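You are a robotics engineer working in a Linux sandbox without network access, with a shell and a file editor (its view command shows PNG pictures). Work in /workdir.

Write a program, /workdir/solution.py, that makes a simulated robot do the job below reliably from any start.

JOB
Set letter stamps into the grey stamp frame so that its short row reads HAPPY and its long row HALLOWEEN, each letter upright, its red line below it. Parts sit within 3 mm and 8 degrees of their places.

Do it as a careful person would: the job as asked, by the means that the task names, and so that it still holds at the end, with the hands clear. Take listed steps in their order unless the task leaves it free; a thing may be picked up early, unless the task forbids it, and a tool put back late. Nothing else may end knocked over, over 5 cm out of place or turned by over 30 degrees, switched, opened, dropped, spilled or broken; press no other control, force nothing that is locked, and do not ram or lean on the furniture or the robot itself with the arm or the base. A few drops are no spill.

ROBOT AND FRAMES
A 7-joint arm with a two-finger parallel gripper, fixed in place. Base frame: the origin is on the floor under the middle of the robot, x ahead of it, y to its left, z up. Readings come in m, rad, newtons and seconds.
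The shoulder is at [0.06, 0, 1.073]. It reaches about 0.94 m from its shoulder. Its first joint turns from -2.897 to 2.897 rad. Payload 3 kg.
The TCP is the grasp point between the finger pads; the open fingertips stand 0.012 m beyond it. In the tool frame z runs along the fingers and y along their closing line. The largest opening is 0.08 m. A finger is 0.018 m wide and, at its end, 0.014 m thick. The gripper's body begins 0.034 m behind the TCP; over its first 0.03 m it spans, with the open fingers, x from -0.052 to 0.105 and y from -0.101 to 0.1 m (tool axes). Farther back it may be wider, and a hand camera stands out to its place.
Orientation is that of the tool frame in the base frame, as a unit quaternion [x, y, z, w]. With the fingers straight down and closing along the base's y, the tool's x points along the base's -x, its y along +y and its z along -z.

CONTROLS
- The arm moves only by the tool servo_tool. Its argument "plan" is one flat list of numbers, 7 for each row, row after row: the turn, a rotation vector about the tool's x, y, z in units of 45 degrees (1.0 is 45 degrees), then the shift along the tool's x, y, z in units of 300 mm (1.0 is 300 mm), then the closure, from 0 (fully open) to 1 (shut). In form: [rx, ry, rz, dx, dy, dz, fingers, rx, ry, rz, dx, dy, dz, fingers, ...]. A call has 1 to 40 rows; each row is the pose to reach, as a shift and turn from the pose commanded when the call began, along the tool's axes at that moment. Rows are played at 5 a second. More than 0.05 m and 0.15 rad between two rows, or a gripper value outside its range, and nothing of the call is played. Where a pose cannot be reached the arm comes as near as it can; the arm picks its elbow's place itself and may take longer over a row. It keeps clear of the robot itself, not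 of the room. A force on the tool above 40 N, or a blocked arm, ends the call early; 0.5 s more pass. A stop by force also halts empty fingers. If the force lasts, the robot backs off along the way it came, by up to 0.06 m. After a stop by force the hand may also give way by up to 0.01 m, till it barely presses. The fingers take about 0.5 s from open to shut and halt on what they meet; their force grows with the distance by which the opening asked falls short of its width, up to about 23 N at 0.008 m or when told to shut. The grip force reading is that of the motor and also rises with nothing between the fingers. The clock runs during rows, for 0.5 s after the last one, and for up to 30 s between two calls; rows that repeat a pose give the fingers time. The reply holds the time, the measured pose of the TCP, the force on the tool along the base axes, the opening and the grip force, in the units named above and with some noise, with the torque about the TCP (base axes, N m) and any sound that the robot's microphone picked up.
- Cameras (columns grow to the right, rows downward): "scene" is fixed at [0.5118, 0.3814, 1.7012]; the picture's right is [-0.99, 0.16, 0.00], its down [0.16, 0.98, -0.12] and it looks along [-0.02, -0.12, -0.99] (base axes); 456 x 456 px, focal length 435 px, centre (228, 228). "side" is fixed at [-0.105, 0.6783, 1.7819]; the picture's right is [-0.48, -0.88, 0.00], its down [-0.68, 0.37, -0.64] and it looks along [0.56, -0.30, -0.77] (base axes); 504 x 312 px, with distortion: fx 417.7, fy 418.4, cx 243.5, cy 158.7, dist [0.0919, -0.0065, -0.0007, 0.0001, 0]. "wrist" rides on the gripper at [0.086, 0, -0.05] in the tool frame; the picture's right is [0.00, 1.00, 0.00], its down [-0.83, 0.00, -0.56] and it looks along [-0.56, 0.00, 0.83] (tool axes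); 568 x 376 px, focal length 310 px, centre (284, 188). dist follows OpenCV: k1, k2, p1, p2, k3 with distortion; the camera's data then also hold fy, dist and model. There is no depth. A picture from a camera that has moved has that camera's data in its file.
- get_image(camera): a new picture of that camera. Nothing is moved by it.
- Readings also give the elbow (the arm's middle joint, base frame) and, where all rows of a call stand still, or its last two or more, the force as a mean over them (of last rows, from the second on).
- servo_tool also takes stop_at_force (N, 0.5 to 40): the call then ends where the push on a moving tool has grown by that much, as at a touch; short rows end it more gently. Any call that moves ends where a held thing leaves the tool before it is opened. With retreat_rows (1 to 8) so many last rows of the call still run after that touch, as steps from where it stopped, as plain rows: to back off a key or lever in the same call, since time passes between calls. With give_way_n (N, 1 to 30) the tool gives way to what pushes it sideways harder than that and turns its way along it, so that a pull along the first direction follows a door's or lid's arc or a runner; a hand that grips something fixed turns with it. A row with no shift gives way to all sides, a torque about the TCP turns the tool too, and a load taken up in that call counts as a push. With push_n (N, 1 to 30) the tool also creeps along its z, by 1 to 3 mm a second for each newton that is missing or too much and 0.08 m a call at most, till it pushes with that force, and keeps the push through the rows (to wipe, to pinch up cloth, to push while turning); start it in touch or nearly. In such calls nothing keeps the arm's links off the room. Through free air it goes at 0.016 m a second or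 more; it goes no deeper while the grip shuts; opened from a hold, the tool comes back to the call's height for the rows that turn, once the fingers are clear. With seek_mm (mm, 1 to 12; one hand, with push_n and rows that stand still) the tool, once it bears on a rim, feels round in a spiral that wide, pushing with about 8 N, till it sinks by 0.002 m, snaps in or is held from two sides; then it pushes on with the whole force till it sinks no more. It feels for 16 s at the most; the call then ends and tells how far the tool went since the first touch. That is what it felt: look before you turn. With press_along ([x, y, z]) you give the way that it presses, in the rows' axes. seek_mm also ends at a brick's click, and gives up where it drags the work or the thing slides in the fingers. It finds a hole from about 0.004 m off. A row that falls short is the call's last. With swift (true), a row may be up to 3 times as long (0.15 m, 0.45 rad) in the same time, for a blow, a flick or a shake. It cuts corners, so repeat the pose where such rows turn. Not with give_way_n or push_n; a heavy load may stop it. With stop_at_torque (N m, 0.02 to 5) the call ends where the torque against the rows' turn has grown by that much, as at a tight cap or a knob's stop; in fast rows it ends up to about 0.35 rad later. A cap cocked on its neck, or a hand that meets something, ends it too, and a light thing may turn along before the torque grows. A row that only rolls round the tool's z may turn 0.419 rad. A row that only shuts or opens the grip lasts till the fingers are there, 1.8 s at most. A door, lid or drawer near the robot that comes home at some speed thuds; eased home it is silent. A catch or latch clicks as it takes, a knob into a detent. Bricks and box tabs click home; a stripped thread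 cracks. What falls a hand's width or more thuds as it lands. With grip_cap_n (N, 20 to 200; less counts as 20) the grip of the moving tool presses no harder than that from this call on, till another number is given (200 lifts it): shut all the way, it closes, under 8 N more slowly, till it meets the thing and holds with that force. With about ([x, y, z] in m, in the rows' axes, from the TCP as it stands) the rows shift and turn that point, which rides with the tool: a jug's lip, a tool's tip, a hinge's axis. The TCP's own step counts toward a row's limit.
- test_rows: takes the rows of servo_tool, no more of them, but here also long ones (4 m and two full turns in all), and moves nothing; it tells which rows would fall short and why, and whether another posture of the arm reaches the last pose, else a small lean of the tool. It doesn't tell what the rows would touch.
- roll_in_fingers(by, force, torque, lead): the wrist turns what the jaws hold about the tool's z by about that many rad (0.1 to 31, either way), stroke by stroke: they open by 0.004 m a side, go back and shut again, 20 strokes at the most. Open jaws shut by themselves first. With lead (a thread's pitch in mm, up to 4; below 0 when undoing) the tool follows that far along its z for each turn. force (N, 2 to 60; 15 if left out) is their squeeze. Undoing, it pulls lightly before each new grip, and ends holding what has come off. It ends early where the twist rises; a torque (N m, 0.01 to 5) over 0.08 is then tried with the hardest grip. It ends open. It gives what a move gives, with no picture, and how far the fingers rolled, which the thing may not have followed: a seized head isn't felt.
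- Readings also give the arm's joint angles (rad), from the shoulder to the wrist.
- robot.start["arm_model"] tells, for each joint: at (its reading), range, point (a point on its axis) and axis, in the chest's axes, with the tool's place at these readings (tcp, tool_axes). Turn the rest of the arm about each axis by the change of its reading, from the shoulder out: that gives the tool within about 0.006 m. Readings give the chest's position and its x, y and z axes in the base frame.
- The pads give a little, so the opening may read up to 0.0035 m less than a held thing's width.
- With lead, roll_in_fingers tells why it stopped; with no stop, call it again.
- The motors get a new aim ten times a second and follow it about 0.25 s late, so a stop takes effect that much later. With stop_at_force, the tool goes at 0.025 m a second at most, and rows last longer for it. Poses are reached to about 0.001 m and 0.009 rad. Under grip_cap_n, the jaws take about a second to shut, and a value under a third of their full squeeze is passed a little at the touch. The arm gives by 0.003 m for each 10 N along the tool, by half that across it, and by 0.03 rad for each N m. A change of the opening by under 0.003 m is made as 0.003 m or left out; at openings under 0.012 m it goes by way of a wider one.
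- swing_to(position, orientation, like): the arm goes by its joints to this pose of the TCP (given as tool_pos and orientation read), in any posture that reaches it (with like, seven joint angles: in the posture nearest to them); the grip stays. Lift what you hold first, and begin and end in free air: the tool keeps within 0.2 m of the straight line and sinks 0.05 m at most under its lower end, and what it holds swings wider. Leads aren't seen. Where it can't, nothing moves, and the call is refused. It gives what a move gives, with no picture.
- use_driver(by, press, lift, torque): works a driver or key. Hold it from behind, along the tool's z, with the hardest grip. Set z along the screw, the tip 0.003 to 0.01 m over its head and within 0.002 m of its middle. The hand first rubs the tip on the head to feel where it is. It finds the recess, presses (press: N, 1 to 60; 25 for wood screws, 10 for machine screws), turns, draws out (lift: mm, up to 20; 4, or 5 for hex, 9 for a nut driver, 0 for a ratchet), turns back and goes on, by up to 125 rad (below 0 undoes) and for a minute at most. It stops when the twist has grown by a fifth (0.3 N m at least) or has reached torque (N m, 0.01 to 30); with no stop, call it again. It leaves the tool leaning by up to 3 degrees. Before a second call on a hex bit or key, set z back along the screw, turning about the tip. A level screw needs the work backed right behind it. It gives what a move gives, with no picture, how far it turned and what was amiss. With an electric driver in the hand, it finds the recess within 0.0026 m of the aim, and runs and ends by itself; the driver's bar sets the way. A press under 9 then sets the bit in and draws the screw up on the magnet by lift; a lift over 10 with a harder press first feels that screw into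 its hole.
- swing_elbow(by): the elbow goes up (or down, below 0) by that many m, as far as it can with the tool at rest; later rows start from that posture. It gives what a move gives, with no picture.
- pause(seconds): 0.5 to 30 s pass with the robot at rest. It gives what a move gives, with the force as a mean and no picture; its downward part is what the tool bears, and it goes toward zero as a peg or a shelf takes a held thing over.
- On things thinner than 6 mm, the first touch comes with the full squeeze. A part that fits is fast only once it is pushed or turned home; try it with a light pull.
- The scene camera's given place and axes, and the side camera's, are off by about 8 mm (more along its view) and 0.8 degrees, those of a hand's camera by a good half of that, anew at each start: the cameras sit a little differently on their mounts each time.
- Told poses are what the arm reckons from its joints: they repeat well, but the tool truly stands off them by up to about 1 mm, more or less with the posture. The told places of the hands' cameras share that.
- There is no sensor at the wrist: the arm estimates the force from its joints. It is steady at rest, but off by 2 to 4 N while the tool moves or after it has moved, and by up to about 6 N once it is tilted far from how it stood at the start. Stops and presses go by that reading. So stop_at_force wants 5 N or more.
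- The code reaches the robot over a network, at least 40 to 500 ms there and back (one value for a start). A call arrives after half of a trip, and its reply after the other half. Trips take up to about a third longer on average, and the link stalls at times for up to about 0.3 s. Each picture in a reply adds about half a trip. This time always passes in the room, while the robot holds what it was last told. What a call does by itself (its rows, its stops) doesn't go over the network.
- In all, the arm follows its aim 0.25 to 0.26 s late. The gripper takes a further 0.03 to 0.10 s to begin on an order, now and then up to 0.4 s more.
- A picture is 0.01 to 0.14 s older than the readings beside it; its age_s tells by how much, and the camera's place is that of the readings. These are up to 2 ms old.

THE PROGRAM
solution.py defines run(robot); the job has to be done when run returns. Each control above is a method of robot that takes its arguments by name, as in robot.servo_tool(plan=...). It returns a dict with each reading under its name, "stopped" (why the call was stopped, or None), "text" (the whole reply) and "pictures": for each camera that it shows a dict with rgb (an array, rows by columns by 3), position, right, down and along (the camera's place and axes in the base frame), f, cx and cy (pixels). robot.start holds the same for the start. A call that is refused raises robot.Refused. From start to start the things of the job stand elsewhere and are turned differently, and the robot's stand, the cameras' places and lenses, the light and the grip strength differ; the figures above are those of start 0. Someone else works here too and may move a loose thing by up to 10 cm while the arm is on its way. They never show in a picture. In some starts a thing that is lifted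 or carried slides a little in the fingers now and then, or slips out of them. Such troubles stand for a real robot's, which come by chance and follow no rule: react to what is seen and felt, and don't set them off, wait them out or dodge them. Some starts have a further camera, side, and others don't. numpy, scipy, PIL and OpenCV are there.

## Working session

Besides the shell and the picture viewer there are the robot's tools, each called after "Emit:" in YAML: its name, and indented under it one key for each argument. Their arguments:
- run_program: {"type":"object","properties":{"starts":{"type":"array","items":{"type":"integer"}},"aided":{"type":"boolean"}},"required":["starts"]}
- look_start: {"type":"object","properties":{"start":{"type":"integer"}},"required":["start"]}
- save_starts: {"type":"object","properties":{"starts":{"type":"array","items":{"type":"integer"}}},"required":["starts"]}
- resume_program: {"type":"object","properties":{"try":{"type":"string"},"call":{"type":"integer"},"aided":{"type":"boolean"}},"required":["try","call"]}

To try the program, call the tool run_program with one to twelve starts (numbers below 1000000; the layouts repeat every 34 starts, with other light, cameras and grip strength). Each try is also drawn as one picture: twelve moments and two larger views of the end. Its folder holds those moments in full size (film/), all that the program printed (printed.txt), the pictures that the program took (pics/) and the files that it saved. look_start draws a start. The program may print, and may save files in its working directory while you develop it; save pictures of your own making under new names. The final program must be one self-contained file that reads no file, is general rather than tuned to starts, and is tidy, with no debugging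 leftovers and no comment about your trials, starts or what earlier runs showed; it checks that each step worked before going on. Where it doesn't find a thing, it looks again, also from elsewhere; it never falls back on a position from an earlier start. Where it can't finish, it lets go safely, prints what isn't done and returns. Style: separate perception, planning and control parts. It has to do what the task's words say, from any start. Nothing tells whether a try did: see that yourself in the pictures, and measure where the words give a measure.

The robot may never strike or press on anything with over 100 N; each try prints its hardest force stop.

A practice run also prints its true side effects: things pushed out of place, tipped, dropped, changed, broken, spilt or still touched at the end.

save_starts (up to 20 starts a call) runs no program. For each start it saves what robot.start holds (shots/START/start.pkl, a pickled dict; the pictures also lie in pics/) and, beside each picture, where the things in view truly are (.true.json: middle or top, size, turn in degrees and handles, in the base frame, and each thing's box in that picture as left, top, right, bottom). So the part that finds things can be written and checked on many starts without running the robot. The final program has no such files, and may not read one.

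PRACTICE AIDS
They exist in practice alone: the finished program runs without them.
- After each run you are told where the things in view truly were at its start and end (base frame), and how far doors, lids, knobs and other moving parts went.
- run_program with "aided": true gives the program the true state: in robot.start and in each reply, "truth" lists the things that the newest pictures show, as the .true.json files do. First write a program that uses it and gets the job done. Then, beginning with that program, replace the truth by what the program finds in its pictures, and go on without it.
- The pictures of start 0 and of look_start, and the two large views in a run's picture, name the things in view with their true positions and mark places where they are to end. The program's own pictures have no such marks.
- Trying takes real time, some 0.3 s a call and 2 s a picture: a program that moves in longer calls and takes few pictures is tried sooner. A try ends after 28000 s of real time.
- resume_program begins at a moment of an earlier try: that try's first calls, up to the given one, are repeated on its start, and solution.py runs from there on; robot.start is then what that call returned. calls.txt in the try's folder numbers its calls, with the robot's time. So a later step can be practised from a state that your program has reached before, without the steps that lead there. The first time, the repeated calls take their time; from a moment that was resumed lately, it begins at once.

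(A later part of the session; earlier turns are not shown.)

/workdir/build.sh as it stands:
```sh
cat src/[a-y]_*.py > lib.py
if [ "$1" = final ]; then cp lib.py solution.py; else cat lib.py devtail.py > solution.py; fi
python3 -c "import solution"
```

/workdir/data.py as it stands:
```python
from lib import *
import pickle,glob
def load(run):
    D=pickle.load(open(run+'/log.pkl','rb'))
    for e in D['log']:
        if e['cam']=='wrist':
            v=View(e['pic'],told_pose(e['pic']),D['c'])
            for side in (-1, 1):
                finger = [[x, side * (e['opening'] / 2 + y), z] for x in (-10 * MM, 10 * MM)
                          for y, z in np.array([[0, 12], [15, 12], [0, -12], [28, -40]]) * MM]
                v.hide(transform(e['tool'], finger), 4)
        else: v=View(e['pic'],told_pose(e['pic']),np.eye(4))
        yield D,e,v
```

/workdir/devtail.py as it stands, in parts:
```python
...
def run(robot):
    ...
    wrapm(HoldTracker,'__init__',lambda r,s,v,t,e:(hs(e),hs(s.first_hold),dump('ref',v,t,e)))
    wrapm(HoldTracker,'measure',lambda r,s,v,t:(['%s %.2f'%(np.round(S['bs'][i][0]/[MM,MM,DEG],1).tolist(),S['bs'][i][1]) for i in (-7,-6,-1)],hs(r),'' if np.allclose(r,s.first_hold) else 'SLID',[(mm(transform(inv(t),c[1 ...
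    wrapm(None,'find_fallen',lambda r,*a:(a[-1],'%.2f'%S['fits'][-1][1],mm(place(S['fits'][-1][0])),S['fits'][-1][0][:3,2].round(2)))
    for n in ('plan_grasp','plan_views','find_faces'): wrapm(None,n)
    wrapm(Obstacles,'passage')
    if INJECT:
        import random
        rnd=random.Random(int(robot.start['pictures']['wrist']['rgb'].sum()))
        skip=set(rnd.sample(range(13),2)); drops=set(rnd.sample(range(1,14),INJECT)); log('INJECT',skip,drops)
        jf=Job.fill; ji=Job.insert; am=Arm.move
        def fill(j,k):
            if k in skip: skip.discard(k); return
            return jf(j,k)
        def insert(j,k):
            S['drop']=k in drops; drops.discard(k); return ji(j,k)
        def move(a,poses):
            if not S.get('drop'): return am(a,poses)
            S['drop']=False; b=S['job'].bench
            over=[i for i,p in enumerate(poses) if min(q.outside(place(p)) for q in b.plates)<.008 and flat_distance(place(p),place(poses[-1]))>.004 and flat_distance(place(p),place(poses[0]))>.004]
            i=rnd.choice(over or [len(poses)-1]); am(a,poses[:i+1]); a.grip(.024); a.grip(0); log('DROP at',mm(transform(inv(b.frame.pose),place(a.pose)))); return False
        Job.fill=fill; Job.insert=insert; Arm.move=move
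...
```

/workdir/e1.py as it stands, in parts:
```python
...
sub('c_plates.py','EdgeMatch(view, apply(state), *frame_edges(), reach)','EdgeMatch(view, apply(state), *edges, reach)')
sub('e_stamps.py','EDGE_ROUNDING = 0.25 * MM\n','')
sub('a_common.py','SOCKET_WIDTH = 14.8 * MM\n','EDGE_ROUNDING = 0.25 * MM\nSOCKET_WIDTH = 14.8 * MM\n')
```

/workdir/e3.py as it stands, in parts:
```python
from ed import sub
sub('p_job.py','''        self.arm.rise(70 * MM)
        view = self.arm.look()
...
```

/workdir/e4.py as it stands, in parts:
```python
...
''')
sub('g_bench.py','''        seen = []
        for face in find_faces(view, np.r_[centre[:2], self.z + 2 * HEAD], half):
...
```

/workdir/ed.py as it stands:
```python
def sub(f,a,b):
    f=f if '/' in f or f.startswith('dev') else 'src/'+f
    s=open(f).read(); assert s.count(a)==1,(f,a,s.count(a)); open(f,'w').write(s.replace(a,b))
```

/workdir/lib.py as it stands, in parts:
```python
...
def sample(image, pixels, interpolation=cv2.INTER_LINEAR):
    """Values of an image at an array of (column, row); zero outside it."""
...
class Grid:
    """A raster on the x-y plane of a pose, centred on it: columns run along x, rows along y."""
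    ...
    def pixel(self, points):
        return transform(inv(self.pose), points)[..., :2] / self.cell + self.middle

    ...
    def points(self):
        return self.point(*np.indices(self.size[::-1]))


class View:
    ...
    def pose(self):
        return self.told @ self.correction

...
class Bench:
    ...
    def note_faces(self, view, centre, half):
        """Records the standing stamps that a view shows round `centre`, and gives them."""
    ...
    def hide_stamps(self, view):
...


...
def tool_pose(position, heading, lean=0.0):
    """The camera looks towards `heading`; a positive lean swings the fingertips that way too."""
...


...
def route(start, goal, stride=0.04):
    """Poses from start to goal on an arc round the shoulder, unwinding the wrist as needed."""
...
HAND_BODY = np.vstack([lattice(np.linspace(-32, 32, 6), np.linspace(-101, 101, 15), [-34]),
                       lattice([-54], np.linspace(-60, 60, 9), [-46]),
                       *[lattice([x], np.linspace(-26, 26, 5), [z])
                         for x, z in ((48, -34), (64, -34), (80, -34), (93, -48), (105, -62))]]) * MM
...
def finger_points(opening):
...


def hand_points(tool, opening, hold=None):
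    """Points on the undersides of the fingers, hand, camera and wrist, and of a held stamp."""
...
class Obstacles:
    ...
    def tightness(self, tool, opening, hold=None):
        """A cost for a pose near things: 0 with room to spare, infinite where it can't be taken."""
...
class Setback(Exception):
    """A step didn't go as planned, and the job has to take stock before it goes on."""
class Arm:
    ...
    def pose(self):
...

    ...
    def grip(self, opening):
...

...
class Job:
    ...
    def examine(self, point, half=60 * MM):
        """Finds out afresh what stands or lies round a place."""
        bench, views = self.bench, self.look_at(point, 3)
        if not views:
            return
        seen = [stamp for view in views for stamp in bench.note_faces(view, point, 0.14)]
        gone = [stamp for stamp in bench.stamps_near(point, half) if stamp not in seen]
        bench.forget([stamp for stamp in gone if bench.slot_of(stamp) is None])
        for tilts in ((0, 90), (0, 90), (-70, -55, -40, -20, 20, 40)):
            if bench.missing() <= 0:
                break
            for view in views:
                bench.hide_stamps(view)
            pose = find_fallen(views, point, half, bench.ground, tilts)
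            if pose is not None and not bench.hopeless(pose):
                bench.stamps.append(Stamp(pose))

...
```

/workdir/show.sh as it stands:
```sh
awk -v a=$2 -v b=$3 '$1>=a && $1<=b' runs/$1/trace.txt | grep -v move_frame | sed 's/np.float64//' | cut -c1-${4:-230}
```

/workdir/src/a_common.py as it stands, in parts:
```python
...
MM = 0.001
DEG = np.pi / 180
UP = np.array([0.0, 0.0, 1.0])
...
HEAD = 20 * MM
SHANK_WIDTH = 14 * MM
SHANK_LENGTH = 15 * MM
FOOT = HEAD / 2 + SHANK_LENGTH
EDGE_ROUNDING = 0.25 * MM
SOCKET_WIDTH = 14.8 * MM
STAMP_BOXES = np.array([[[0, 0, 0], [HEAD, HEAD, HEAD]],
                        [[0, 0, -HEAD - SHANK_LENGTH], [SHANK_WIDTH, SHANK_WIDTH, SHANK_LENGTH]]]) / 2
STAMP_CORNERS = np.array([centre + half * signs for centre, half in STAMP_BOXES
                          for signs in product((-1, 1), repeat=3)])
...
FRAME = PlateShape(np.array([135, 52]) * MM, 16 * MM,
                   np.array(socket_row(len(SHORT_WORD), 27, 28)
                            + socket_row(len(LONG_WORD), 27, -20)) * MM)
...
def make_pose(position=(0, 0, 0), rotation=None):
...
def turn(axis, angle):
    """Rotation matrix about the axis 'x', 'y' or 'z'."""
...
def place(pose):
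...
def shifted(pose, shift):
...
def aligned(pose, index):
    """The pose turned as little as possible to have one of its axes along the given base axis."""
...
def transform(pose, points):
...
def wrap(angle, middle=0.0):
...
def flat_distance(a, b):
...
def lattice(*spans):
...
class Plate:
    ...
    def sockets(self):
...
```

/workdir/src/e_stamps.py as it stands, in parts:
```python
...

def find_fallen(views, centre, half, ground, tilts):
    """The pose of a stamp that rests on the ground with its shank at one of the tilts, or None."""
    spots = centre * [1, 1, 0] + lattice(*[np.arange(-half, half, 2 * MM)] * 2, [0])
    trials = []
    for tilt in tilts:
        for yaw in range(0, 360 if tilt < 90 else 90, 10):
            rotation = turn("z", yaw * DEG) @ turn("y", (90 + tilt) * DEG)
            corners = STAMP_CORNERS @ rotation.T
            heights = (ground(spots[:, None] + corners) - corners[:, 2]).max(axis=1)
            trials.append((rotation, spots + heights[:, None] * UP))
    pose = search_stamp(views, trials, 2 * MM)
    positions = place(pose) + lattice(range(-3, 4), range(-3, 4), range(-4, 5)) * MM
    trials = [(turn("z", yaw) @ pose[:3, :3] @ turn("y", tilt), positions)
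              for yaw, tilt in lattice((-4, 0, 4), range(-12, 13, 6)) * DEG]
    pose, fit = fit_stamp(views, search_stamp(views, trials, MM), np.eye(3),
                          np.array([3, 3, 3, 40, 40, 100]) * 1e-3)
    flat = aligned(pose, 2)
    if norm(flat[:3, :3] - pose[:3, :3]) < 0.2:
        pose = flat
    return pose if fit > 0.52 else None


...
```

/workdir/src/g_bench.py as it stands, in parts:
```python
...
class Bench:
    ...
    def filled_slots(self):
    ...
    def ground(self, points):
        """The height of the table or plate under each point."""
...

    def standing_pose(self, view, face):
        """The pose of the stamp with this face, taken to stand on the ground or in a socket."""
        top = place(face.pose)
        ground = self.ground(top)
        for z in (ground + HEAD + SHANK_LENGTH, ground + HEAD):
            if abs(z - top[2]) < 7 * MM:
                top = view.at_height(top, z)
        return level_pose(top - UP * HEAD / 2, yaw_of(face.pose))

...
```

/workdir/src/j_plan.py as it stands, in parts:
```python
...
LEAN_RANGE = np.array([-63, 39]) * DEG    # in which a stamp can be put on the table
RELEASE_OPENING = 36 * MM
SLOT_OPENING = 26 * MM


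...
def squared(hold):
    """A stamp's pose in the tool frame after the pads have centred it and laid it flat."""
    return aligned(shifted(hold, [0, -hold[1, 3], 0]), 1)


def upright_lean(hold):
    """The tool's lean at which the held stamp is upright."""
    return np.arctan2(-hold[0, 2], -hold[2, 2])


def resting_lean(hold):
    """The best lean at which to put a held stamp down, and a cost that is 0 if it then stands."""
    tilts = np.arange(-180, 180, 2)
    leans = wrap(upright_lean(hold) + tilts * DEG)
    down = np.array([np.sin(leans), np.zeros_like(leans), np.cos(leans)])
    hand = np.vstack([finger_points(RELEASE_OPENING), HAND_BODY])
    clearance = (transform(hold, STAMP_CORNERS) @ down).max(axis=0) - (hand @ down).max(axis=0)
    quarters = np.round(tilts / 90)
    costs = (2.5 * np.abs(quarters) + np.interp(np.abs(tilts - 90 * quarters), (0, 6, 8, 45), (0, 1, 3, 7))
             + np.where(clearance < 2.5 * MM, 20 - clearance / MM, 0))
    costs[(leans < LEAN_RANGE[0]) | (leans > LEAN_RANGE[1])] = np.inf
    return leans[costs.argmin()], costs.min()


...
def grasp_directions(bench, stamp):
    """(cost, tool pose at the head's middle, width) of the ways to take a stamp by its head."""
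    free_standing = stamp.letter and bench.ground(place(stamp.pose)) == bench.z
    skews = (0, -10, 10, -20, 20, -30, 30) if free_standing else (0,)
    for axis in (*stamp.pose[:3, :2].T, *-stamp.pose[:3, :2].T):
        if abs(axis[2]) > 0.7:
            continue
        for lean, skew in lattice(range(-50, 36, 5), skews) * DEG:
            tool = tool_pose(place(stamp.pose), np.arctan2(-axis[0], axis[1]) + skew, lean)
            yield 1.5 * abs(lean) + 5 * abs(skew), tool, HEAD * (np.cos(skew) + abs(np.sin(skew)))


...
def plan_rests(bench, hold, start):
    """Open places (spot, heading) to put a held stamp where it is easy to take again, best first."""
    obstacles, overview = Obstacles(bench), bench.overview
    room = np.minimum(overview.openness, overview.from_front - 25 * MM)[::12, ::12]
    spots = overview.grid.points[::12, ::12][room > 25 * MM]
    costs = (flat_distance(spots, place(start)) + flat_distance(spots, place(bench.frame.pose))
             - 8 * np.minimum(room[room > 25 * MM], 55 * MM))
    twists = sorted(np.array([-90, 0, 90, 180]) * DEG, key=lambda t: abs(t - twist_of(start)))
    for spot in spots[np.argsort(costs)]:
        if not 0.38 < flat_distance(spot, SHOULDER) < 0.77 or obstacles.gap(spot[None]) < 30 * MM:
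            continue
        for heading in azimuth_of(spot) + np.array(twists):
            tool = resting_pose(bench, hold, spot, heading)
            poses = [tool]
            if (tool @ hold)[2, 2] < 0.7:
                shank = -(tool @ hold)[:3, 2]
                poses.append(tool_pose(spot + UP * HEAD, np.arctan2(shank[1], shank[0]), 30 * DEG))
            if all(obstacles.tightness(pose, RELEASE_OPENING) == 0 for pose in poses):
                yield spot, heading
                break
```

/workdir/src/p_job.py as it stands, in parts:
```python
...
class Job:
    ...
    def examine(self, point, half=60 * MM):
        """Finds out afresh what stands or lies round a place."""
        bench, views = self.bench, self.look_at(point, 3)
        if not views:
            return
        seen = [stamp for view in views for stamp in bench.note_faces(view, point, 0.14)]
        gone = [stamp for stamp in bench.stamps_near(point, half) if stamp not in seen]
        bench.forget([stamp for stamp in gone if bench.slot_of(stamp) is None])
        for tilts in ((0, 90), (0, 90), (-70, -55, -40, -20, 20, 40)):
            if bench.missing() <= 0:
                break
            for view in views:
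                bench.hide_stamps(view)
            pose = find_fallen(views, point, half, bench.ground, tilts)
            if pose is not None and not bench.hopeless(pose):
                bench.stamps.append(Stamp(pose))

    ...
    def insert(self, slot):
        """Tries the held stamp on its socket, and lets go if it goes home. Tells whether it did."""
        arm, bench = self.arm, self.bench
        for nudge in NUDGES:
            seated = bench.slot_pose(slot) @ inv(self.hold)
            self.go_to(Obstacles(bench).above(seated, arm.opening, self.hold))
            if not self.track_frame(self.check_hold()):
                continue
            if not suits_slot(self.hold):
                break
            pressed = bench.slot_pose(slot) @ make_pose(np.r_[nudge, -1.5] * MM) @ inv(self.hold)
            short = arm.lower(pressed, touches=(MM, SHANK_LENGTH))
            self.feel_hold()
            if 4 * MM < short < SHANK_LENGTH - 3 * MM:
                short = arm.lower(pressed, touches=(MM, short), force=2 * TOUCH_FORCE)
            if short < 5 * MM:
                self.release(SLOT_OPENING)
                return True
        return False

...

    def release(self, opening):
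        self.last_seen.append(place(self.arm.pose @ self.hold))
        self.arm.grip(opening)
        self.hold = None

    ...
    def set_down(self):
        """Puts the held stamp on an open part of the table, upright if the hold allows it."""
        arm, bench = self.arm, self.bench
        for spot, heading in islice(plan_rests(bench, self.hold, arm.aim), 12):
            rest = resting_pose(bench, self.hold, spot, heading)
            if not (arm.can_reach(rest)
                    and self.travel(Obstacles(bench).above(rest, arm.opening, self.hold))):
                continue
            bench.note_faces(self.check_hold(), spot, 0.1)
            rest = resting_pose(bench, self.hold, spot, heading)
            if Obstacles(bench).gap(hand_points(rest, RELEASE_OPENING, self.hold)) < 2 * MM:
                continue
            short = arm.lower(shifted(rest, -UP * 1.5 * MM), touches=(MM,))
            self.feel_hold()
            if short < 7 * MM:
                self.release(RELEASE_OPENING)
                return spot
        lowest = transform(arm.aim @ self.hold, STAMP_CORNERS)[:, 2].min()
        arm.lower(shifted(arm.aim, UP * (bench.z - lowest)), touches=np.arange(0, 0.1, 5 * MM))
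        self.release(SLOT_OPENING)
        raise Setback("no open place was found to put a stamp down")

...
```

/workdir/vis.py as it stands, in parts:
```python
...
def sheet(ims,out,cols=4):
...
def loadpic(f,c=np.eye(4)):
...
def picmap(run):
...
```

View /workdir/v/o12.png

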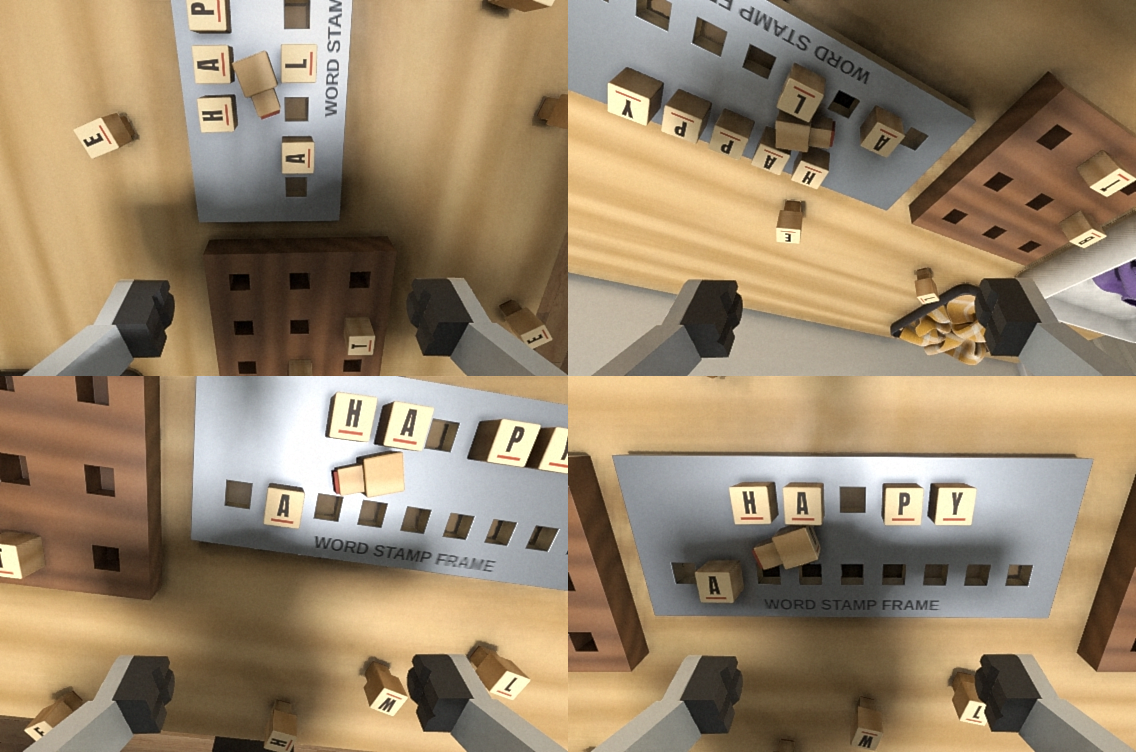

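```bash
cd /workdir && cat > e5.py <<'E'
from ed import sub
sub('j_plan.py','''RELEASE_OPENING = 36 * MM
SLOT_OPENING = 26 * MM
''','''WIDE_PLAY, NARROW_PLAY = 16 * MM, 6 * MM  # by which the fingers open to let go
''')
sub('j_plan.py','''    return aligned(shifted(hold, [0, -hold[1, 3], 0]), 1)


def upright_lean(hold):
    """The tool's lean at which the held stamp is upright."""
    return np.arctan2(-hold[0, 2], -hold[2, 2])
''','''    across = transform(aligned(hold, 1), STAMP_CORNERS)[:, 1]
    return shifted(aligned(hold, 1), [0, -(across.min() + across.max()) / 2, 0])


def held_width(hold):
    return round(np.ptp(transform(hold, STAMP_CORNERS)[:, 1]), 3)


def upright_lean(hold, axis=2):
    """The tool's lean at which that axis of the held stamp points up."""
    return np.arctan2(-hold[0, axis], -hold[2, axis])
''')
sub('j_plan.py','''    tilts = np.arange(-180, 180, 2)
    leans = wrap(upright_lean(hold) + tilts * DEG)
''','''    tilts, by_ends = np.arange(-180, 180, 2), abs(hold[1, 2]) > 0.5
    leans = wrap(upright_lean(hold, 0 if by_ends else 2) + tilts * DEG)
''')
sub('j_plan.py','finger_points(RELEASE_OPENING), HAND_BODY','finger_points(HEAD), HAND_BODY')
sub('j_plan.py','''    costs = (2.5 * np.abs(quarters) + np.interp(np.abs(tilts - 90 * quarters), (0, 6, 8, 45), (0, 1, 3, 7))
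''','''    costs = ((4 if by_ends else 2.5 * np.abs(quarters))
             + np.interp(np.abs(tilts - 90 * quarters), (0, 6, 8, 45), (0, 1, 3, 7))
''')
sub('j_plan.py','''    """(cost, tool pose at the head's middle, width) of the ways to take a stamp by its head."""
    free_standing = stamp.letter and bench.ground(place(stamp.pose)) == bench.z
    skews = (0, -10, 10, -20, 20, -30, 30) if free_standing else (0,)
    for axis in (*stamp.pose[:3, :2].T, *-stamp.pose[:3, :2].T):
        if abs(axis[2]) > 0.7:
            continue
        for lean, skew in lattice(range(-50, 36, 5), skews) * DEG:
            tool = tool_pose(place(stamp.pose), np.arctan2(-axis[0], axis[1]) + skew, lean)
            yield 1.5 * abs(lean) + 5 * abs(skew), tool, HEAD * (np.cos(skew) + abs(np.sin(skew)))
''','''    """(cost, tool pose, width) of the ways to take a stamp: by its head, or lying, by its ends.

    Unless it sits in a socket, the pads may meet it askew and turn it as they shut.
    """
    in_socket = stamp.letter and stamp.pose[2, 3] - bench.ground(place(stamp.pose)) < HEAD
    skews = [0] if in_socket else range(-30, 31, 10)
    for (axis, width), side in product(zip(stamp.pose[:3, :3].T, STAMP_SIZE), (1, -1)):
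        if abs(axis[2]) > 0.7:
            continue
        middle = transform(stamp.pose, UP * (HEAD - width) / 2)
        heading = np.arctan2(-side * axis[0], side * axis[1])
        for lean, skew in lattice(range(-50, 36, 5), skews) * DEG:
            yield (1.5 * abs(lean) + (5 if stamp.letter else 9) * abs(skew),
                   tool_pose(middle, heading + skew, lean),
                   width * np.cos(skew) + HEAD * abs(np.sin(skew)))
''')
sub('j_plan.py','obstacles.tightness(pose, RELEASE_OPENING) == 0','obstacles.tightness(pose, held_width(hold) + WIDE_PLAY) == 0')
sub('a_common.py','''FOOT = HEAD / 2 + SHANK_LENGTH
''','''STAMP_SIZE = (HEAD, HEAD, HEAD + SHANK_LENGTH)
''')
sub('a_common.py','''STAMP_BOXES = np.array([[[0, 0, 0], [HEAD, HEAD, HEAD]],
                        [[0, 0, -HEAD - SHANK_LENGTH], [SHANK_WIDTH, SHANK_WIDTH, SHANK_LENGTH]]]) / 2
''','''STAMP_BOXES = np.array([    # middle and half size of the head and of the shank
    [[0, 0, 0], [HEAD, HEAD, HEAD]],
    [[0, 0, -HEAD - SHANK_LENGTH], [SHANK_WIDTH, SHANK_WIDTH, SHANK_LENGTH]]]) / 2
''')
sub('p_job.py','''            if short < 5 * MM:
                self.release(SLOT_OPENING)''','''            if short < 5 * MM:
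                self.release(NARROW_PLAY)''')
sub('p_job.py','''            self.release(SLOT_OPENING)
            raise Setback("the stamp slipped''','''            self.release(NARROW_PLAY)
            raise Setback("the stamp slipped''')
sub('p_job.py','''    def release(self, opening):
        self.last_seen.append(place(self.arm.pose @ self.hold))
        self.arm.grip(opening)
''','''    def release(self, play):
        self.last_seen.append(place(self.arm.pose @ self.hold))
        self.arm.grip(held_width(self.hold) + play)
''')
sub('p_job.py','hand_points(rest, RELEASE_OPENING, self.hold)','hand_points(rest, arm.opening + WIDE_PLAY, self.hold)')
sub('p_job.py','self.release(RELEASE_OPENING)','self.release(WIDE_PLAY)')
sub('p_job.py','self.release(SLOT_OPENING)','self.release(NARROW_PLAY)')
sub('p_job.py','half, bench.ground, tilts)','half, bench.support, tilts)')
sub('g_bench.py','''    def standing_pose(''','''    def support(self, points):
        """The height on which a stamp could lie at each point: the ground, or a set stamp."""
        on_stamp = [flat_distance(points, self.frame.sockets[slot]) < 0.4 * HEAD
                    for slot in self.filled_slots()]
        return self.ground(points) + HEAD * np.any(on_stamp, axis=0)

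    def standing_pose(''')
sub('e_stamps.py','''def find_fallen(views, centre, half, ground, tilts):
    """The pose of a stamp that rests on the ground with its shank at one of the tilts, or None."""
    spots = centre * [1, 1, 0] + lattice(*[np.arange(-half, half, 2 * MM)] * 2, [0])
    trials = []
''','''def find_fallen(views, centre, half, support, tilts):
    """The pose of a stamp that rests on its support with its shank at one of the tilts, or None."""
    spots = centre * [1, 1, 0] + lattice(*[np.arange(-half, half, 2 * MM)] * 2, [0])
    grid = Grid(make_pose(centre), half + 2 * HEAD, MM)
    relief, trials = support(grid.points).astype(np.float32), []
    body = np.vstack([middle + size * lattice(*[(-1, 0, 1)] * 3) for middle, size in STAMP_BOXES])
''')
sub('e_stamps.py','''            corners = STAMP_CORNERS @ rotation.T
            heights = (ground(spots[:, None] + corners) - corners[:, 2]).max(axis=1)
''','''            points = body @ rotation.T
            under = sample(relief, grid.pixel(spots)[:, None] + points[:, :2] / grid.cell,
                           cv2.INTER_NEAREST)
            heights = (under - points[:, 2]).max(axis=1)
''')
sub('devtail.py',"drops=set(rnd.sample(range(1,14),INJECT))","drops=set(rnd.sample(range(6,14),INJECT))")
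sub('devtail.py',"            i=rnd.choice(over or [len(poses)-1]); am(a,poses[:i+1]); a.grip(.024); a.grip(0)",
"            am(a,poses); k=rnd.choice(sorted(b.filled_slots())); t=transform(b.frame.pose,FRAME.sockets[k]+[rnd.uniform(-.014,.014),-np.sign(FRAME.sockets[k][1])*rnd.uniform(0,.024),0]); am(a,route(a.aim,shifted(a.aim,(t-place(a.aim))*[1,1,0])@make_pose(rotation=turn('z',rnd.uniform(-.7,.7))))); a.grip(.024); a.grip(0)")
E
python3 e5.py; grep -n "FOOT" src/*; sh build.sh
```

```text
(no output)
```

Emit:
run_program:
  starts: [12,30,13,16]
  aided: true

```text
start 12: the program ran to its end; ended at 1436 s after 709 calls; force stops 0; side effects: none; picture: runs/019_start12/film.png
truly, at the start (base frame, m): stamp frame middle [0.467, 0.373, 0.748], turned -45.0 degrees; letter h stamp middle [0.287, 0.277, 0.757], turned 33.0 degrees; letter a stamp middle [0.563, 0.5, 0.757], turned -106.0 degrees; letter p stamp middle [0.311, 0.339, 0.757], turned -53.0 degrees; letter p stamp middle [0.628, 0.116, 0.764], turned -45.0 degrees; letter y stamp middle [0.328, 0.656, 0.757], turned -162.0 degrees; letter h stamp middle [0.691, 0.355, 0.757], turned -64.0 degrees; letter a stamp middle [0.745, 0.292, 0.757], turned 33.0 degrees; letter l stamp middle [0.392, 0.646, 0.757], turned 102.0 degrees; letter l stamp middle [0.661, 0.149, 0.764], turned -45.0 degrees; letter o stamp middle [0.289, 0.522, 0.764], turned -45.0 degrees; letter w stamp middle [0.372, 0.262, 0.757], turned 118.0 degrees; letter e stamp middle [0.153, 0.39, 0.757], turned -10.0 degrees; letter e stamp middle [0.493, 0.492, 0.757], turned -25.0 degrees; letter n stamp middle [0.628, 0.182, 0.764], turned 135.0 degrees; letter t stamp middle [0.255, 0.489, 0.764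], turned -45.0 degrees
truly, at the end (base frame, m): stamp frame middle [0.467, 0.373, 0.748], turned -45.0 degrees; letter h stamp middle [0.377, 0.436, 0.758], turned -45.0 degrees; letter a stamp middle [0.469, 0.412, 0.758], turned -46.0 degrees; letter p stamp middle [0.487, 0.392, 0.758], turned -45.0 degrees; letter p stamp middle [0.506, 0.374, 0.758], turned -45.0 degrees; letter y stamp middle [0.526, 0.354, 0.758], turned -45.0 degrees; letter h stamp middle [0.449, 0.431, 0.758], turned -45.0 degrees; letter a stamp middle [0.397, 0.417, 0.758], turned -45.0 degrees; letter l stamp middle [0.415, 0.397, 0.758], turned -45.0 degrees; letter l stamp middle [0.434, 0.378, 0.758], turned -45.0 degrees; letter o stamp middle [0.453, 0.359, 0.758], turned -47.0 degrees; letter w stamp middle [0.472, 0.34, 0.758], turned -45.0 degrees; letter e stamp middle [0.51, 0.301, 0.758], turned -46.0 degrees; letter e stamp middle [0.491, 0.32, 0.758], turned -45.0 degrees; letter n stamp middle [0.529, 0.282, 0.758], turned -45.0 degrees; letter s stamp middle [0.595, 0.149, 0.764], turned -45.0 degrees
[123] At letter 2 (A) of HALLOWEEN: the stamp slipped out of the fingers.
[169] At letter 4 (L) of HALLOWEEN: the stamp slipped out of the fingers.
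[231] At letter 6 (W) of HALLOWEEN: the stamp slipped out of the fingers.
[425] At letter 7 (E) of HALLOWEEN: the stamp slipped out of the fingers.
[434] At letter 7 (E) of HALLOWEEN: the hand met something on its way down.
[446] At letter 7 (E) of HALLOWEEN: the hand met something on its way down.
[554] At letter 3 (L) of HALLOWEEN: the stamp slipped out of the fingers.
[709] Done: the frame reads HAPPY / HALLOWEEN.

start 30: the program ran to its end; ended at 871 s after 429 calls; force stops 0; side effects: none; picture: runs/019_start30/film.png
truly, at the start (base frame, m): stamp frame middle [0.444, 0.479, 0.748], turned -45.0 degrees; letter h stamp middle [0.168, 0.47, 0.757], turned -153.0 degrees; letter a stamp middle [0.311, 0.36, 0.757], turned -16.0 degrees; letter p stamp middle [0.351, 0.43, 0.757], turned 80.0 degrees; letter p stamp middle [0.593, 0.222, 0.764], turned -45.0 degrees; letter y stamp middle [0.488, 0.637, 0.757], turned -6.0 degrees; letter h stamp middle [0.476, 0.226, 0.757], turned -53.0 degrees; letter a stamp middle [0.545, 0.125, 0.757], turned -58.0 degrees; letter l stamp middle [0.269, 0.496, 0.757], turned 161.0 degrees; letter l stamp middle [0.626, 0.255, 0.764], turned -45.0 degrees; letter o stamp middle [0.247, 0.626, 0.764], turned -48.0 degrees; letter w stamp middle [0.365, 0.293, 0.757], turned 178.0 degrees; letter e stamp middle [0.582, 0.556, 0.757], turned 136.0 degrees; letter e stamp middle [0.533, 0.186, 0.757], turned -100.0 degrees; letter n stamp middle [0.593, 0.288, 0.764], turned 135.0 degrees; letter s stamp middle [0.559, 0.255, 0.764], turned -45.0 degrees
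truly, at the end (base frame, m): stamp frame middle [0.444, 0.479, 0.748], turned -45.0 degrees; letter h stamp middle [0.353, 0.542, 0.758], turned -45.0 degrees; letter a stamp middle [0.373, 0.522, 0.758], turned -45.0 degrees; letter p stamp middle [0.483, 0.48, 0.758], turned -45.0 degrees; letter p stamp middle [0.464, 0.5, 0.758], turned -45.0 degrees; letter y stamp middle [0.502, 0.461, 0.758], turned -45.0 degrees; letter h stamp middle [0.425, 0.537, 0.758], turned -45.0 degrees; letter a stamp middle [0.445, 0.518, 0.758], turned -45.0 degrees; letter l stamp middle [0.392, 0.504, 0.758], turned -45.0 degrees; letter l stamp middle [0.411, 0.484, 0.758], turned -45.0 degrees; letter o stamp middle [0.43, 0.465, 0.758], turned -45.0 degrees; letter w stamp middle [0.45, 0.446, 0.758], turned -45.0 degrees; letter e stamp middle [0.468, 0.427, 0.758], turned -45.0 degrees; letter e stamp middle [0.487, 0.408, 0.758], turned -45.0 degrees; letter n stamp middle [0.506, 0.389, 0.758], turned -45.0 degrees; letter s stamp middle [0.559, 0.255, 0.764], turned -45.0 degrees
[138] At letter 2 (A) of HALLOWEEN: the stamp slipped out of the fingers.
[149] At letter 2 (A) of HALLOWEEN: the A is not where it stood.
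[160] At letter 2 (A) of HALLOWEEN: the A is not where it stood.
[226] At letter 5 (O) of HALLOWEEN: the stamp slipped out of the fingers.
[235] At letter 5 (O) of HALLOWEEN: the hand met something on its way down.
[284] At letter 7 (E) of HALLOWEEN: the stamp slipped out of the fingers.
[336] At letter 9 (N) of HALLOWEEN: the stamp slipped out of the fingers.
[429] Done: the frame reads HAPPY / HALLOWEEN.

start 13: the program ran to its end; ended at 2150 s after 800 calls; force stops 0; side effects: none; picture: runs/019_start13/film.png
truly, at the start (base frame, m): stamp frame middle [0.473, 0.428, 0.748], turned -41.0 degrees; letter h stamp middle [0.304, 0.361, 0.757], turned -45.0 degrees; letter a stamp middle [0.207, 0.453, 0.757], turned 122.0 degrees; letter p stamp middle [0.492, 0.542, 0.757], turned 115.0 degrees; letter p stamp middle [0.628, 0.187, 0.764], turned -45.0 degrees; letter y stamp middle [0.245, 0.38, 0.757], turned 87.0 degrees; letter h stamp middle [0.709, 0.378, 0.757], turned 111.0 degrees; letter a stamp middle [0.298, 0.417, 0.757], turned 87.0 degrees; letter l stamp middle [0.536, 0.675, 0.757], turned -39.0 degrees; letter l stamp middle [0.661, 0.22, 0.764], turned -45.0 degrees; letter o stamp middle [0.276, 0.593, 0.764], turned -46.0 degrees; letter w stamp middle [0.415, 0.35, 0.757], turned -80.0 degrees; letter e stamp middle [0.434, 0.671, 0.757], turned -7.0 degrees; letter e stamp middle [0.561, 0.579, 0.757], turned 8.0 degrees; letter n stamp middle [0.628, 0.253, 0.764], turned 135.0 degrees; letter t stamp middle [0.243, 0.56, 0.764], turned -46.0 degrees
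truly, at the end (base frame, m): stamp frame middle [0.473, 0.428, 0.748], turned -41.0 degrees; letter h stamp middle [0.304, 0.361, 0.757], turned -45.0 degrees; letter a stamp middle [0.399, 0.466, 0.758], turned -41.0 degrees; letter p stamp middle [0.511, 0.432, 0.758], turned -41.0 degrees; letter p stamp middle [0.491, 0.45, 0.758], turned -41.0 degrees; letter y stamp middle [0.245, 0.38, 0.757], turned 87.0 degrees; letter h stamp middle [0.45, 0.485, 0.758], turned -41.0 degrees; letter a stamp middle [0.471, 0.467, 0.758], turned -41.0 degrees; letter l stamp middle [0.439, 0.43, 0.758], turned -41.0 degrees; letter l stamp middle [0.418, 0.448, 0.758], turned -41.0 degrees; letter o stamp middle [0.46, 0.413, 0.758], turned -41.0 degrees; letter w stamp middle [0.48, 0.395, 0.758], turned -40.0 degrees; letter e stamp middle [0.439, 0.467, 0.781], turned -41.0 degrees; letter e stamp middle [0.5, 0.378, 0.758], turned -41.0 degrees; letter n stamp middle [0.628, 0.253, 0.764], turned 135.0 degrees; letter b stamp middle [0.243, 0.627, 0.764], turned -46.0 degrees
[133] At letter 2 (A) of HALLOWEEN: the stamp slipped out of the fingers.
[211] At letter 4 (L) of HALLOWEEN: the stamp slipped out of the fingers.
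[325] At letter 8 (E) of HALLOWEEN: the stamp slipped out of the fingers.
[383] At letter 8 (E) of HALLOWEEN: the fingers did not get hold of a stamp's head.
[648] At letter 8 (E) of HALLOWEEN: the hand met something on its way down.

start 16: the program ran to its end; ended at 806 s after 430 calls; force stops 0; side effects: none; picture: runs/019_start16/film.png
truly, at the start (base frame, m): stamp frame middle [0.521, 0.358, 0.748], turned -43.0 degrees; letter h stamp middle [0.227, 0.359, 0.757], turned 124.0 degrees; letter a stamp middle [0.516, 0.511, 0.757], turned -169.0 degrees; letter p stamp middle [0.395, 0.579, 0.757], turned -140.0 degrees; letter p stamp middle [0.663, 0.081, 0.764], turned -45.0 degrees; letter y stamp middle [0.338, 0.323, 0.757], turned -5.0 degrees; letter h stamp middle [0.765, 0.236, 0.757], turned -74.0 degrees; letter a stamp middle [0.396, 0.311, 0.757], turned 124.0 degrees; letter l stamp middle [0.477, 0.254, 0.757], turned 91.0 degrees; letter l stamp middle [0.697, 0.114, 0.764], turned -45.0 degrees; letter o stamp middle [0.324, 0.486, 0.764], turned -45.0 degrees; letter w stamp middle [0.512, 0.21, 0.757], turned -168.0 degrees; letter e stamp middle [0.281, 0.294, 0.757], turned -156.0 degrees; letter e stamp middle [0.813, 0.346, 0.757], turned -86.0 degrees; letter n stamp middle [0.663, 0.147, 0.764], turned 135.0 degrees; letter s stamp middle [0.63, 0.114, 0.764], turned -45.0 degrees
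truly, at the end (base frame, m): stamp frame middle [0.521, 0.358, 0.748], turned -43.0 degrees; letter h stamp middle [0.428, 0.417, 0.758], turned -43.0 degrees; letter a stamp middle [0.448, 0.399, 0.758], turned -43.0 degrees; letter p stamp middle [0.54, 0.379, 0.758], turned -44.0 degrees; letter p stamp middle [0.56, 0.36, 0.758], turned -43.0 degrees; letter y stamp middle [0.58, 0.342, 0.758], turned -43.0 degrees; letter h stamp middle [0.501, 0.415, 0.758], turned -44.0 degrees; letter a stamp middle [0.521, 0.397, 0.758], turned -43.0 degrees; letter l stamp middle [0.488, 0.362, 0.758], turned -43.0 degrees; letter l stamp middle [0.468, 0.38, 0.758], turned -43.0 degrees; letter o stamp middle [0.507, 0.343, 0.758], turned -43.0 degrees; letter w stamp middle [0.527, 0.325, 0.758], turned -43.0 degrees; letter e stamp middle [0.547, 0.307, 0.758], turned -43.0 degrees; letter e stamp middle [0.566, 0.288, 0.758], turned -43.0 degrees; letter n stamp middle [0.586, 0.27, 0.758], turned -43.0 degrees; letter s stamp middle [0.63, 0.113, 0.764], turned -45.0 degrees
[149] At letter 2 (A) of HALLOWEEN: the stamp slipped out of the fingers.
[195] At letter 3 (L) of HALLOWEEN: the stamp slipped out of the fingers.
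[255] At letter 6 (W) of HALLOWEEN: the stamp slipped out of the fingers.
[266] At letter 6 (W) of HALLOWEEN: the W is not where it stood.
[371] At letter 8 (E) of HALLOWEEN: the stamp slipped out of the fingers.
[430] Done: the frame reads HAPPY / HALLOWEEN.
```

```bash
cd /workdir && f(){ sh show.sh $1 $2 $3 175 | grep "PRINT\|find_fallen\|examine\|take slot\|set_down\|insert\|overview" | sed 's/array//; s/(-70, -55, -40, -20, 20, 40)/T/'; }; f 019_start12 231 300 | head -24; echo; f 019_start12 425 470 | head -24;  echo; f 019_start13 325 345 | head; python3 - <<'E'
from vis import *
ims=[]
for run,n in (('019_start12',231),('019_start12',425),('019_start13',325)):
    pm=picmap(run); ks=[k for k in pm if k>n]
    ims+=[cv2.resize(cv2.imread(pm[k])[30:230,160:410],None,fx=1.8,fy=1.8,interpolation=cv2.INTER_CUBIC) for k in ks[:3]]
sheet(ims,'v/o12.png',3)
E
```

```text
231 433s PRINT At letter 6 (W) of HALLOWEEN: the stamp slipped out of the fingers.
237 444s   find_fallen -> ((0, 90), '0.76', [455.7, 323.3, 766.0], ([-0.01, -0.01, -1.  ]))
237 444s   examine -> ([500.4, 372.1, 823.4], '?AABEEHHLLNOPPRSTY', 0, [('w', [0.456, 0.324, 0.773], -55.0, 180)])
237 444s take slot 10 ? r0.511 tw85 ln-0 z0.7740 sp285 op30 cost 6.46 [-0.0, 0.0, 8.0] p-180.0
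247 468s   set_down -> r0.448 tw90 ln-0 z0.7578 sp341
256 484s   find_fallen -> ((0, 90), '0.83', [447.1, 225.8, 749.5], ([ 0.,  0., -1.]))
256 484s   examine -> ([447.1, 225.8, 750.3], '?AABEEHHLLNOPPRSTY', 0, [('w', [0.447, 0.226, 0.758], -59.0, 180)])
256 484s take slot 10 ? r0.448 tw91 ln-0 z0.7555 sp341 op30 cost 6.20 [0.0, 0.0, 6.0] p-180.0
266 508s   set_down -> r0.448 tw90 ln-0 z0.7560 sp341
275 524s   find_fallen -> ((0, 90), '0.82', [446.7, 225.9, 750.0], ([-0.,  0., -1.]))
275 524s   examine -> ([446.9, 226.6, 749.8], '?AABEEHHLLNOPPRSTY', 0, [('w', [0.447, 0.226, 0.757], -60.0, 180)])
275 524s take slot 10 ? r0.448 tw89 ln-0 z0.7560 sp341 op30 cost 6.20 [0.0, 0.0, 6.0] p180.0
285 548s   set_down -> r0.448 tw90 ln-1 z0.7547 sp340
294 563s   find_fallen -> ((0, 90), '0.84', [447.0, 225.6, 749.9], ([ 0.01,  0.  , -1.  ]))
294 563s   examine -> ([446.7, 225.7, 750.6], '?AABEEHHLLNOPPRSTY', 0, [('w', [0.447, 0.226, 0.757], -59.0, 180)])
294 563s take slot 10 ? r0.448 tw90 ln-0 z0.7559 sp341 op30 cost 6.20 [0.0, 0.0, 6.0] p180.0

425 842s PRINT At letter 7 (E) of HALLOWEEN: the stamp slipped out of the fingers.
431 853s   find_fallen -> ((0, 90), '0.81', [474.9, 331.1, 767.4], ([-0.52, -0.85,  0.05]))
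431 853s   examine -> ([461.9, 375.5, 822.3], '??AABEHHLLNOPPRSTY', 0, [('w', [0.447, 0.226, 0.758], -60.0, 179)])
431 853s take slot 11 ? r0.525 tw30 ln25 z0.7729 sp323 op33 cost 5.63 [-4.0, 0.0, 8.0] p-65.0
434 869s PRINT At letter 7 (E) of HALLOWEEN: the hand met something on its way down.
443 885s   find_fallen -> ((0, 90), '0.90', [475.1, 332.2, 766.1], ([-0.52, -0.85, -0.02]))
443 885s   examine -> ([469.7, 322.6, 767.4], '??AABEHHLLNOPPRSTY', 0, [('w', [0.447, 0.226, 0.758], -60.0, 179)])
443 885s take slot 11 ? r0.528 tw30 ln5 z0.7738 sp282 op33 cost 7.28 [-4.0, 0.0, 8.0] p-85.0
446 900s PRINT At letter 7 (E) of HALLOWEEN: the hand met something on its way down.
453 912s   find_fallen -> ((0, 90), '0.91', [475.0, 331.8, 766.3], ([-0.52, -0.85, -0.01]))
453 912s   examine -> ([469.9, 323.6, 766.1], '??AABEHHLLNOPPRSTY', 0, [('w', [0.447, 0.226, 0.758], -60.0, 179)])
453 912s take slot 11 ? r0.524 tw40 ln25 z0.7764 sp318 op36 cost 7.96 [-4.0, 0.0, 13.0] p-65.0
463 942s   set_down -> r0.684 tw-89 ln-61 z0.7812 sp70
466 947s take slot 11 E r0.655 tw106 ln-0 z0.7723 sp143 op30 cost 0.00 [0.0, 0.0, 6.0] p-0.0

325 632s PRINT At letter 8 (E) of HALLOWEEN: the stamp slipped out of the fingers.
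331 643s   find_fallen -> ((0, 90), '0.36', [442.5, 470.6, 782.9], ([0.59, 0.79, 0.13]))
331 643s   find_fallen -> ((0, 90), '0.36', [442.5, 470.6, 782.9], ([0.59, 0.79, 0.13]))
331 643s   find_fallen -> (T, '0.38', [440.7, 471.4, 783.7], ([ 0.15, -0.18,  0.97]))
331 643s   examine -> ([428.6, 454.4, 822.3], 'AABEHHLLNOPPRSTWY', 1, [('e', [0.439, 0.467, 0.781], -41.0, 59)])
338 667s   take_overview -> (2, 2)
```

View /workdir/v/o12.png

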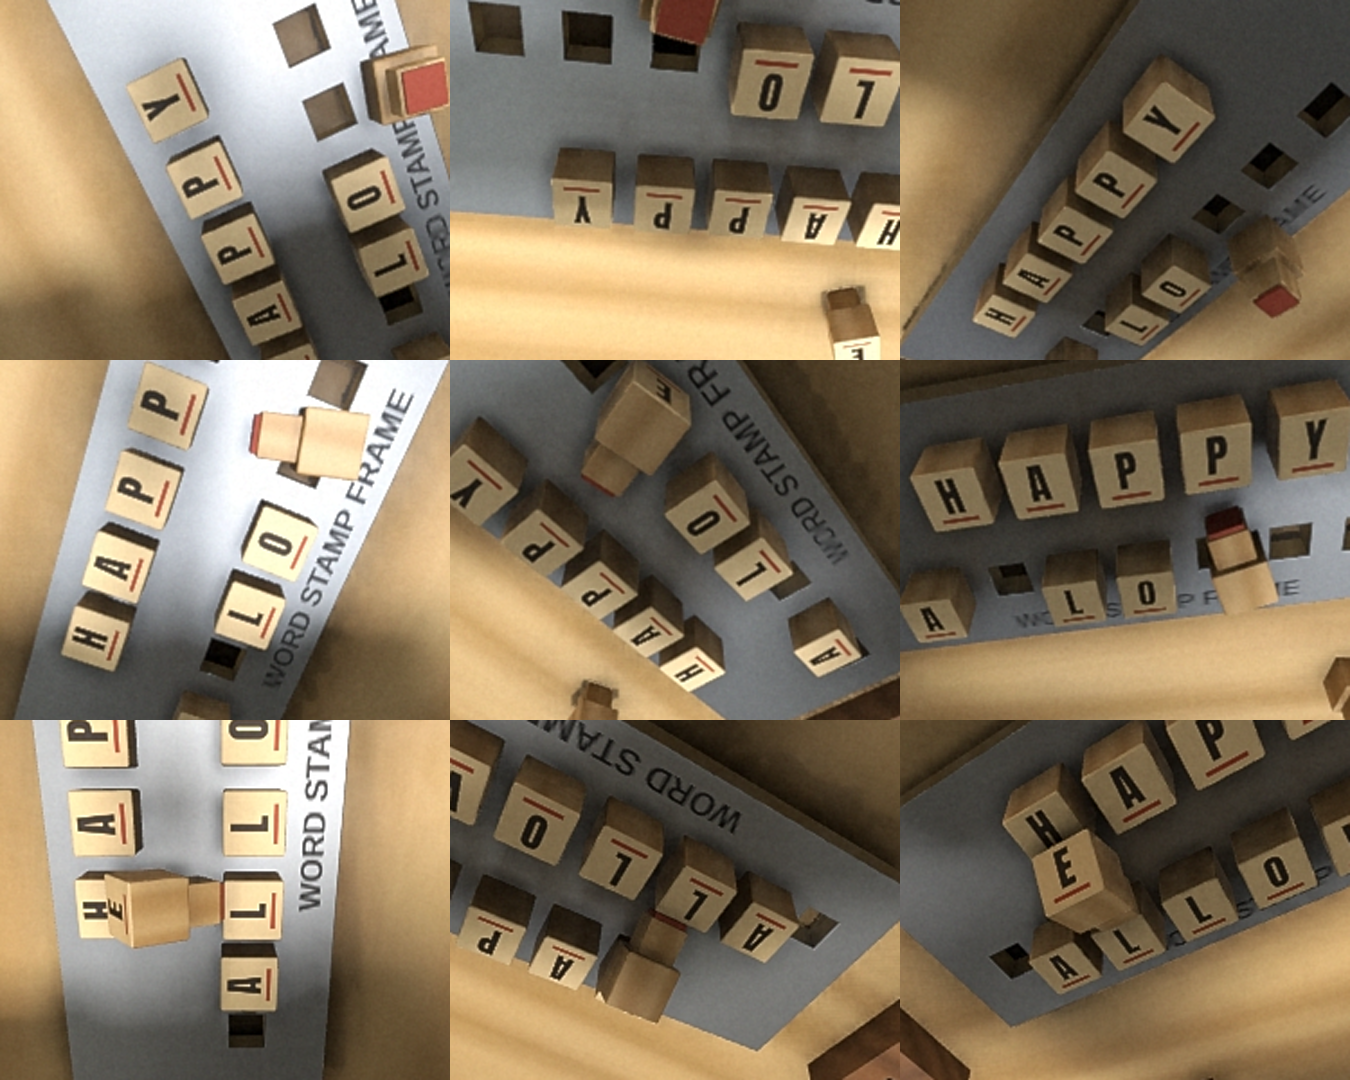

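```bash
cd /workdir && python3 - <<'E'
import glob,re,numpy as np
for f in sorted(glob.glob('runs/01[2-6]*/trace.txt')):
    L=open(f).read().split('\n')
    for i,l in enumerate(L):
        if 'slipped out' in l:
            tk=[x for x in L[:i] if 'take ->' in x][-1]; ex=[x for x in L[i:] if 'examine ->' in x]
            if not ex: continue
            p=eval(re.findall(r"', (\[[^\]]*\]), ",tk)[0]); q=eval(re.findall(r"\((\[[^\]]*\])",ex[0])[0])
            print(f[5:-10],'dist',np.round(np.hypot(p[0]-q[0],p[1]-q[1])),'z',q[2],ex[0].split("', ",1)[1][:60])
E
cat > t17.py <<'E'
from vis import *
import re,time,sys
def scene(run,n):
    """bench and three views of the examine that ends at call n"""
    pm=picmap(run); c=np.load('runs/%s/corr.npy'%run)
    f=[f for f in sorted(glob.glob('runs/%s/hold_*.pkl'%run)) if int(f[-7:-4])<n][-1]
    F=pickle.load(open(f,'rb'))['frame']
    b=Bench(F); b.overview=type('O',(),dict(racks=[]))
    vs=[loadpic(pm[k],c) for k in pm if n-5<=k<=n]
    for v in vs: b.note_faces(v,place(F),.16)
    return b,vs
if __name__=='__main__':
  ims=[]
  for run,n,p in (('019_start13',331,[428.6, 454.4, 822.3]),):
    b,vs=scene(run,n); print(b.filled_slots())
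    for v in vs: b.hide_stamps(v)
    t=time.time(); pose=find_fallen(vs,np.array(p)*MM,.06,b.support,(-30,)); print(time.time()-t,pose)
E
python3 t17.py
```

```text
013_start7 dist 78.0 z 821.8 0, [])
014_start1 dist 40.0 z 821.5 0, [])
014_start1 dist 36.0 z 819.7 0, [])
014_start19 dist 308.0 z 821.6 0, [])
014_start27 dist 104.0 z 822.4 0, [])
016_start14 dist 62.0 z 819.7 0, [('w', [0.738, 0.382, 0.75], 157.0, 90)])
016_start24 dist 233.0 z 823.3 0, [])
{1, 2, 3, 6, 7, 8, 9, 10, 11}
0.8351716995239258 [[ 0.34914785 -0.73950627  0.57552259  0.4440617 ]
 [ 0.37590011  0.67312272  0.63687119  0.47124195]
 [-0.85836757 -0.00602321  0.51299984  0.7847617 ]
 [ 0.          0.          0.          1.        ]]
```

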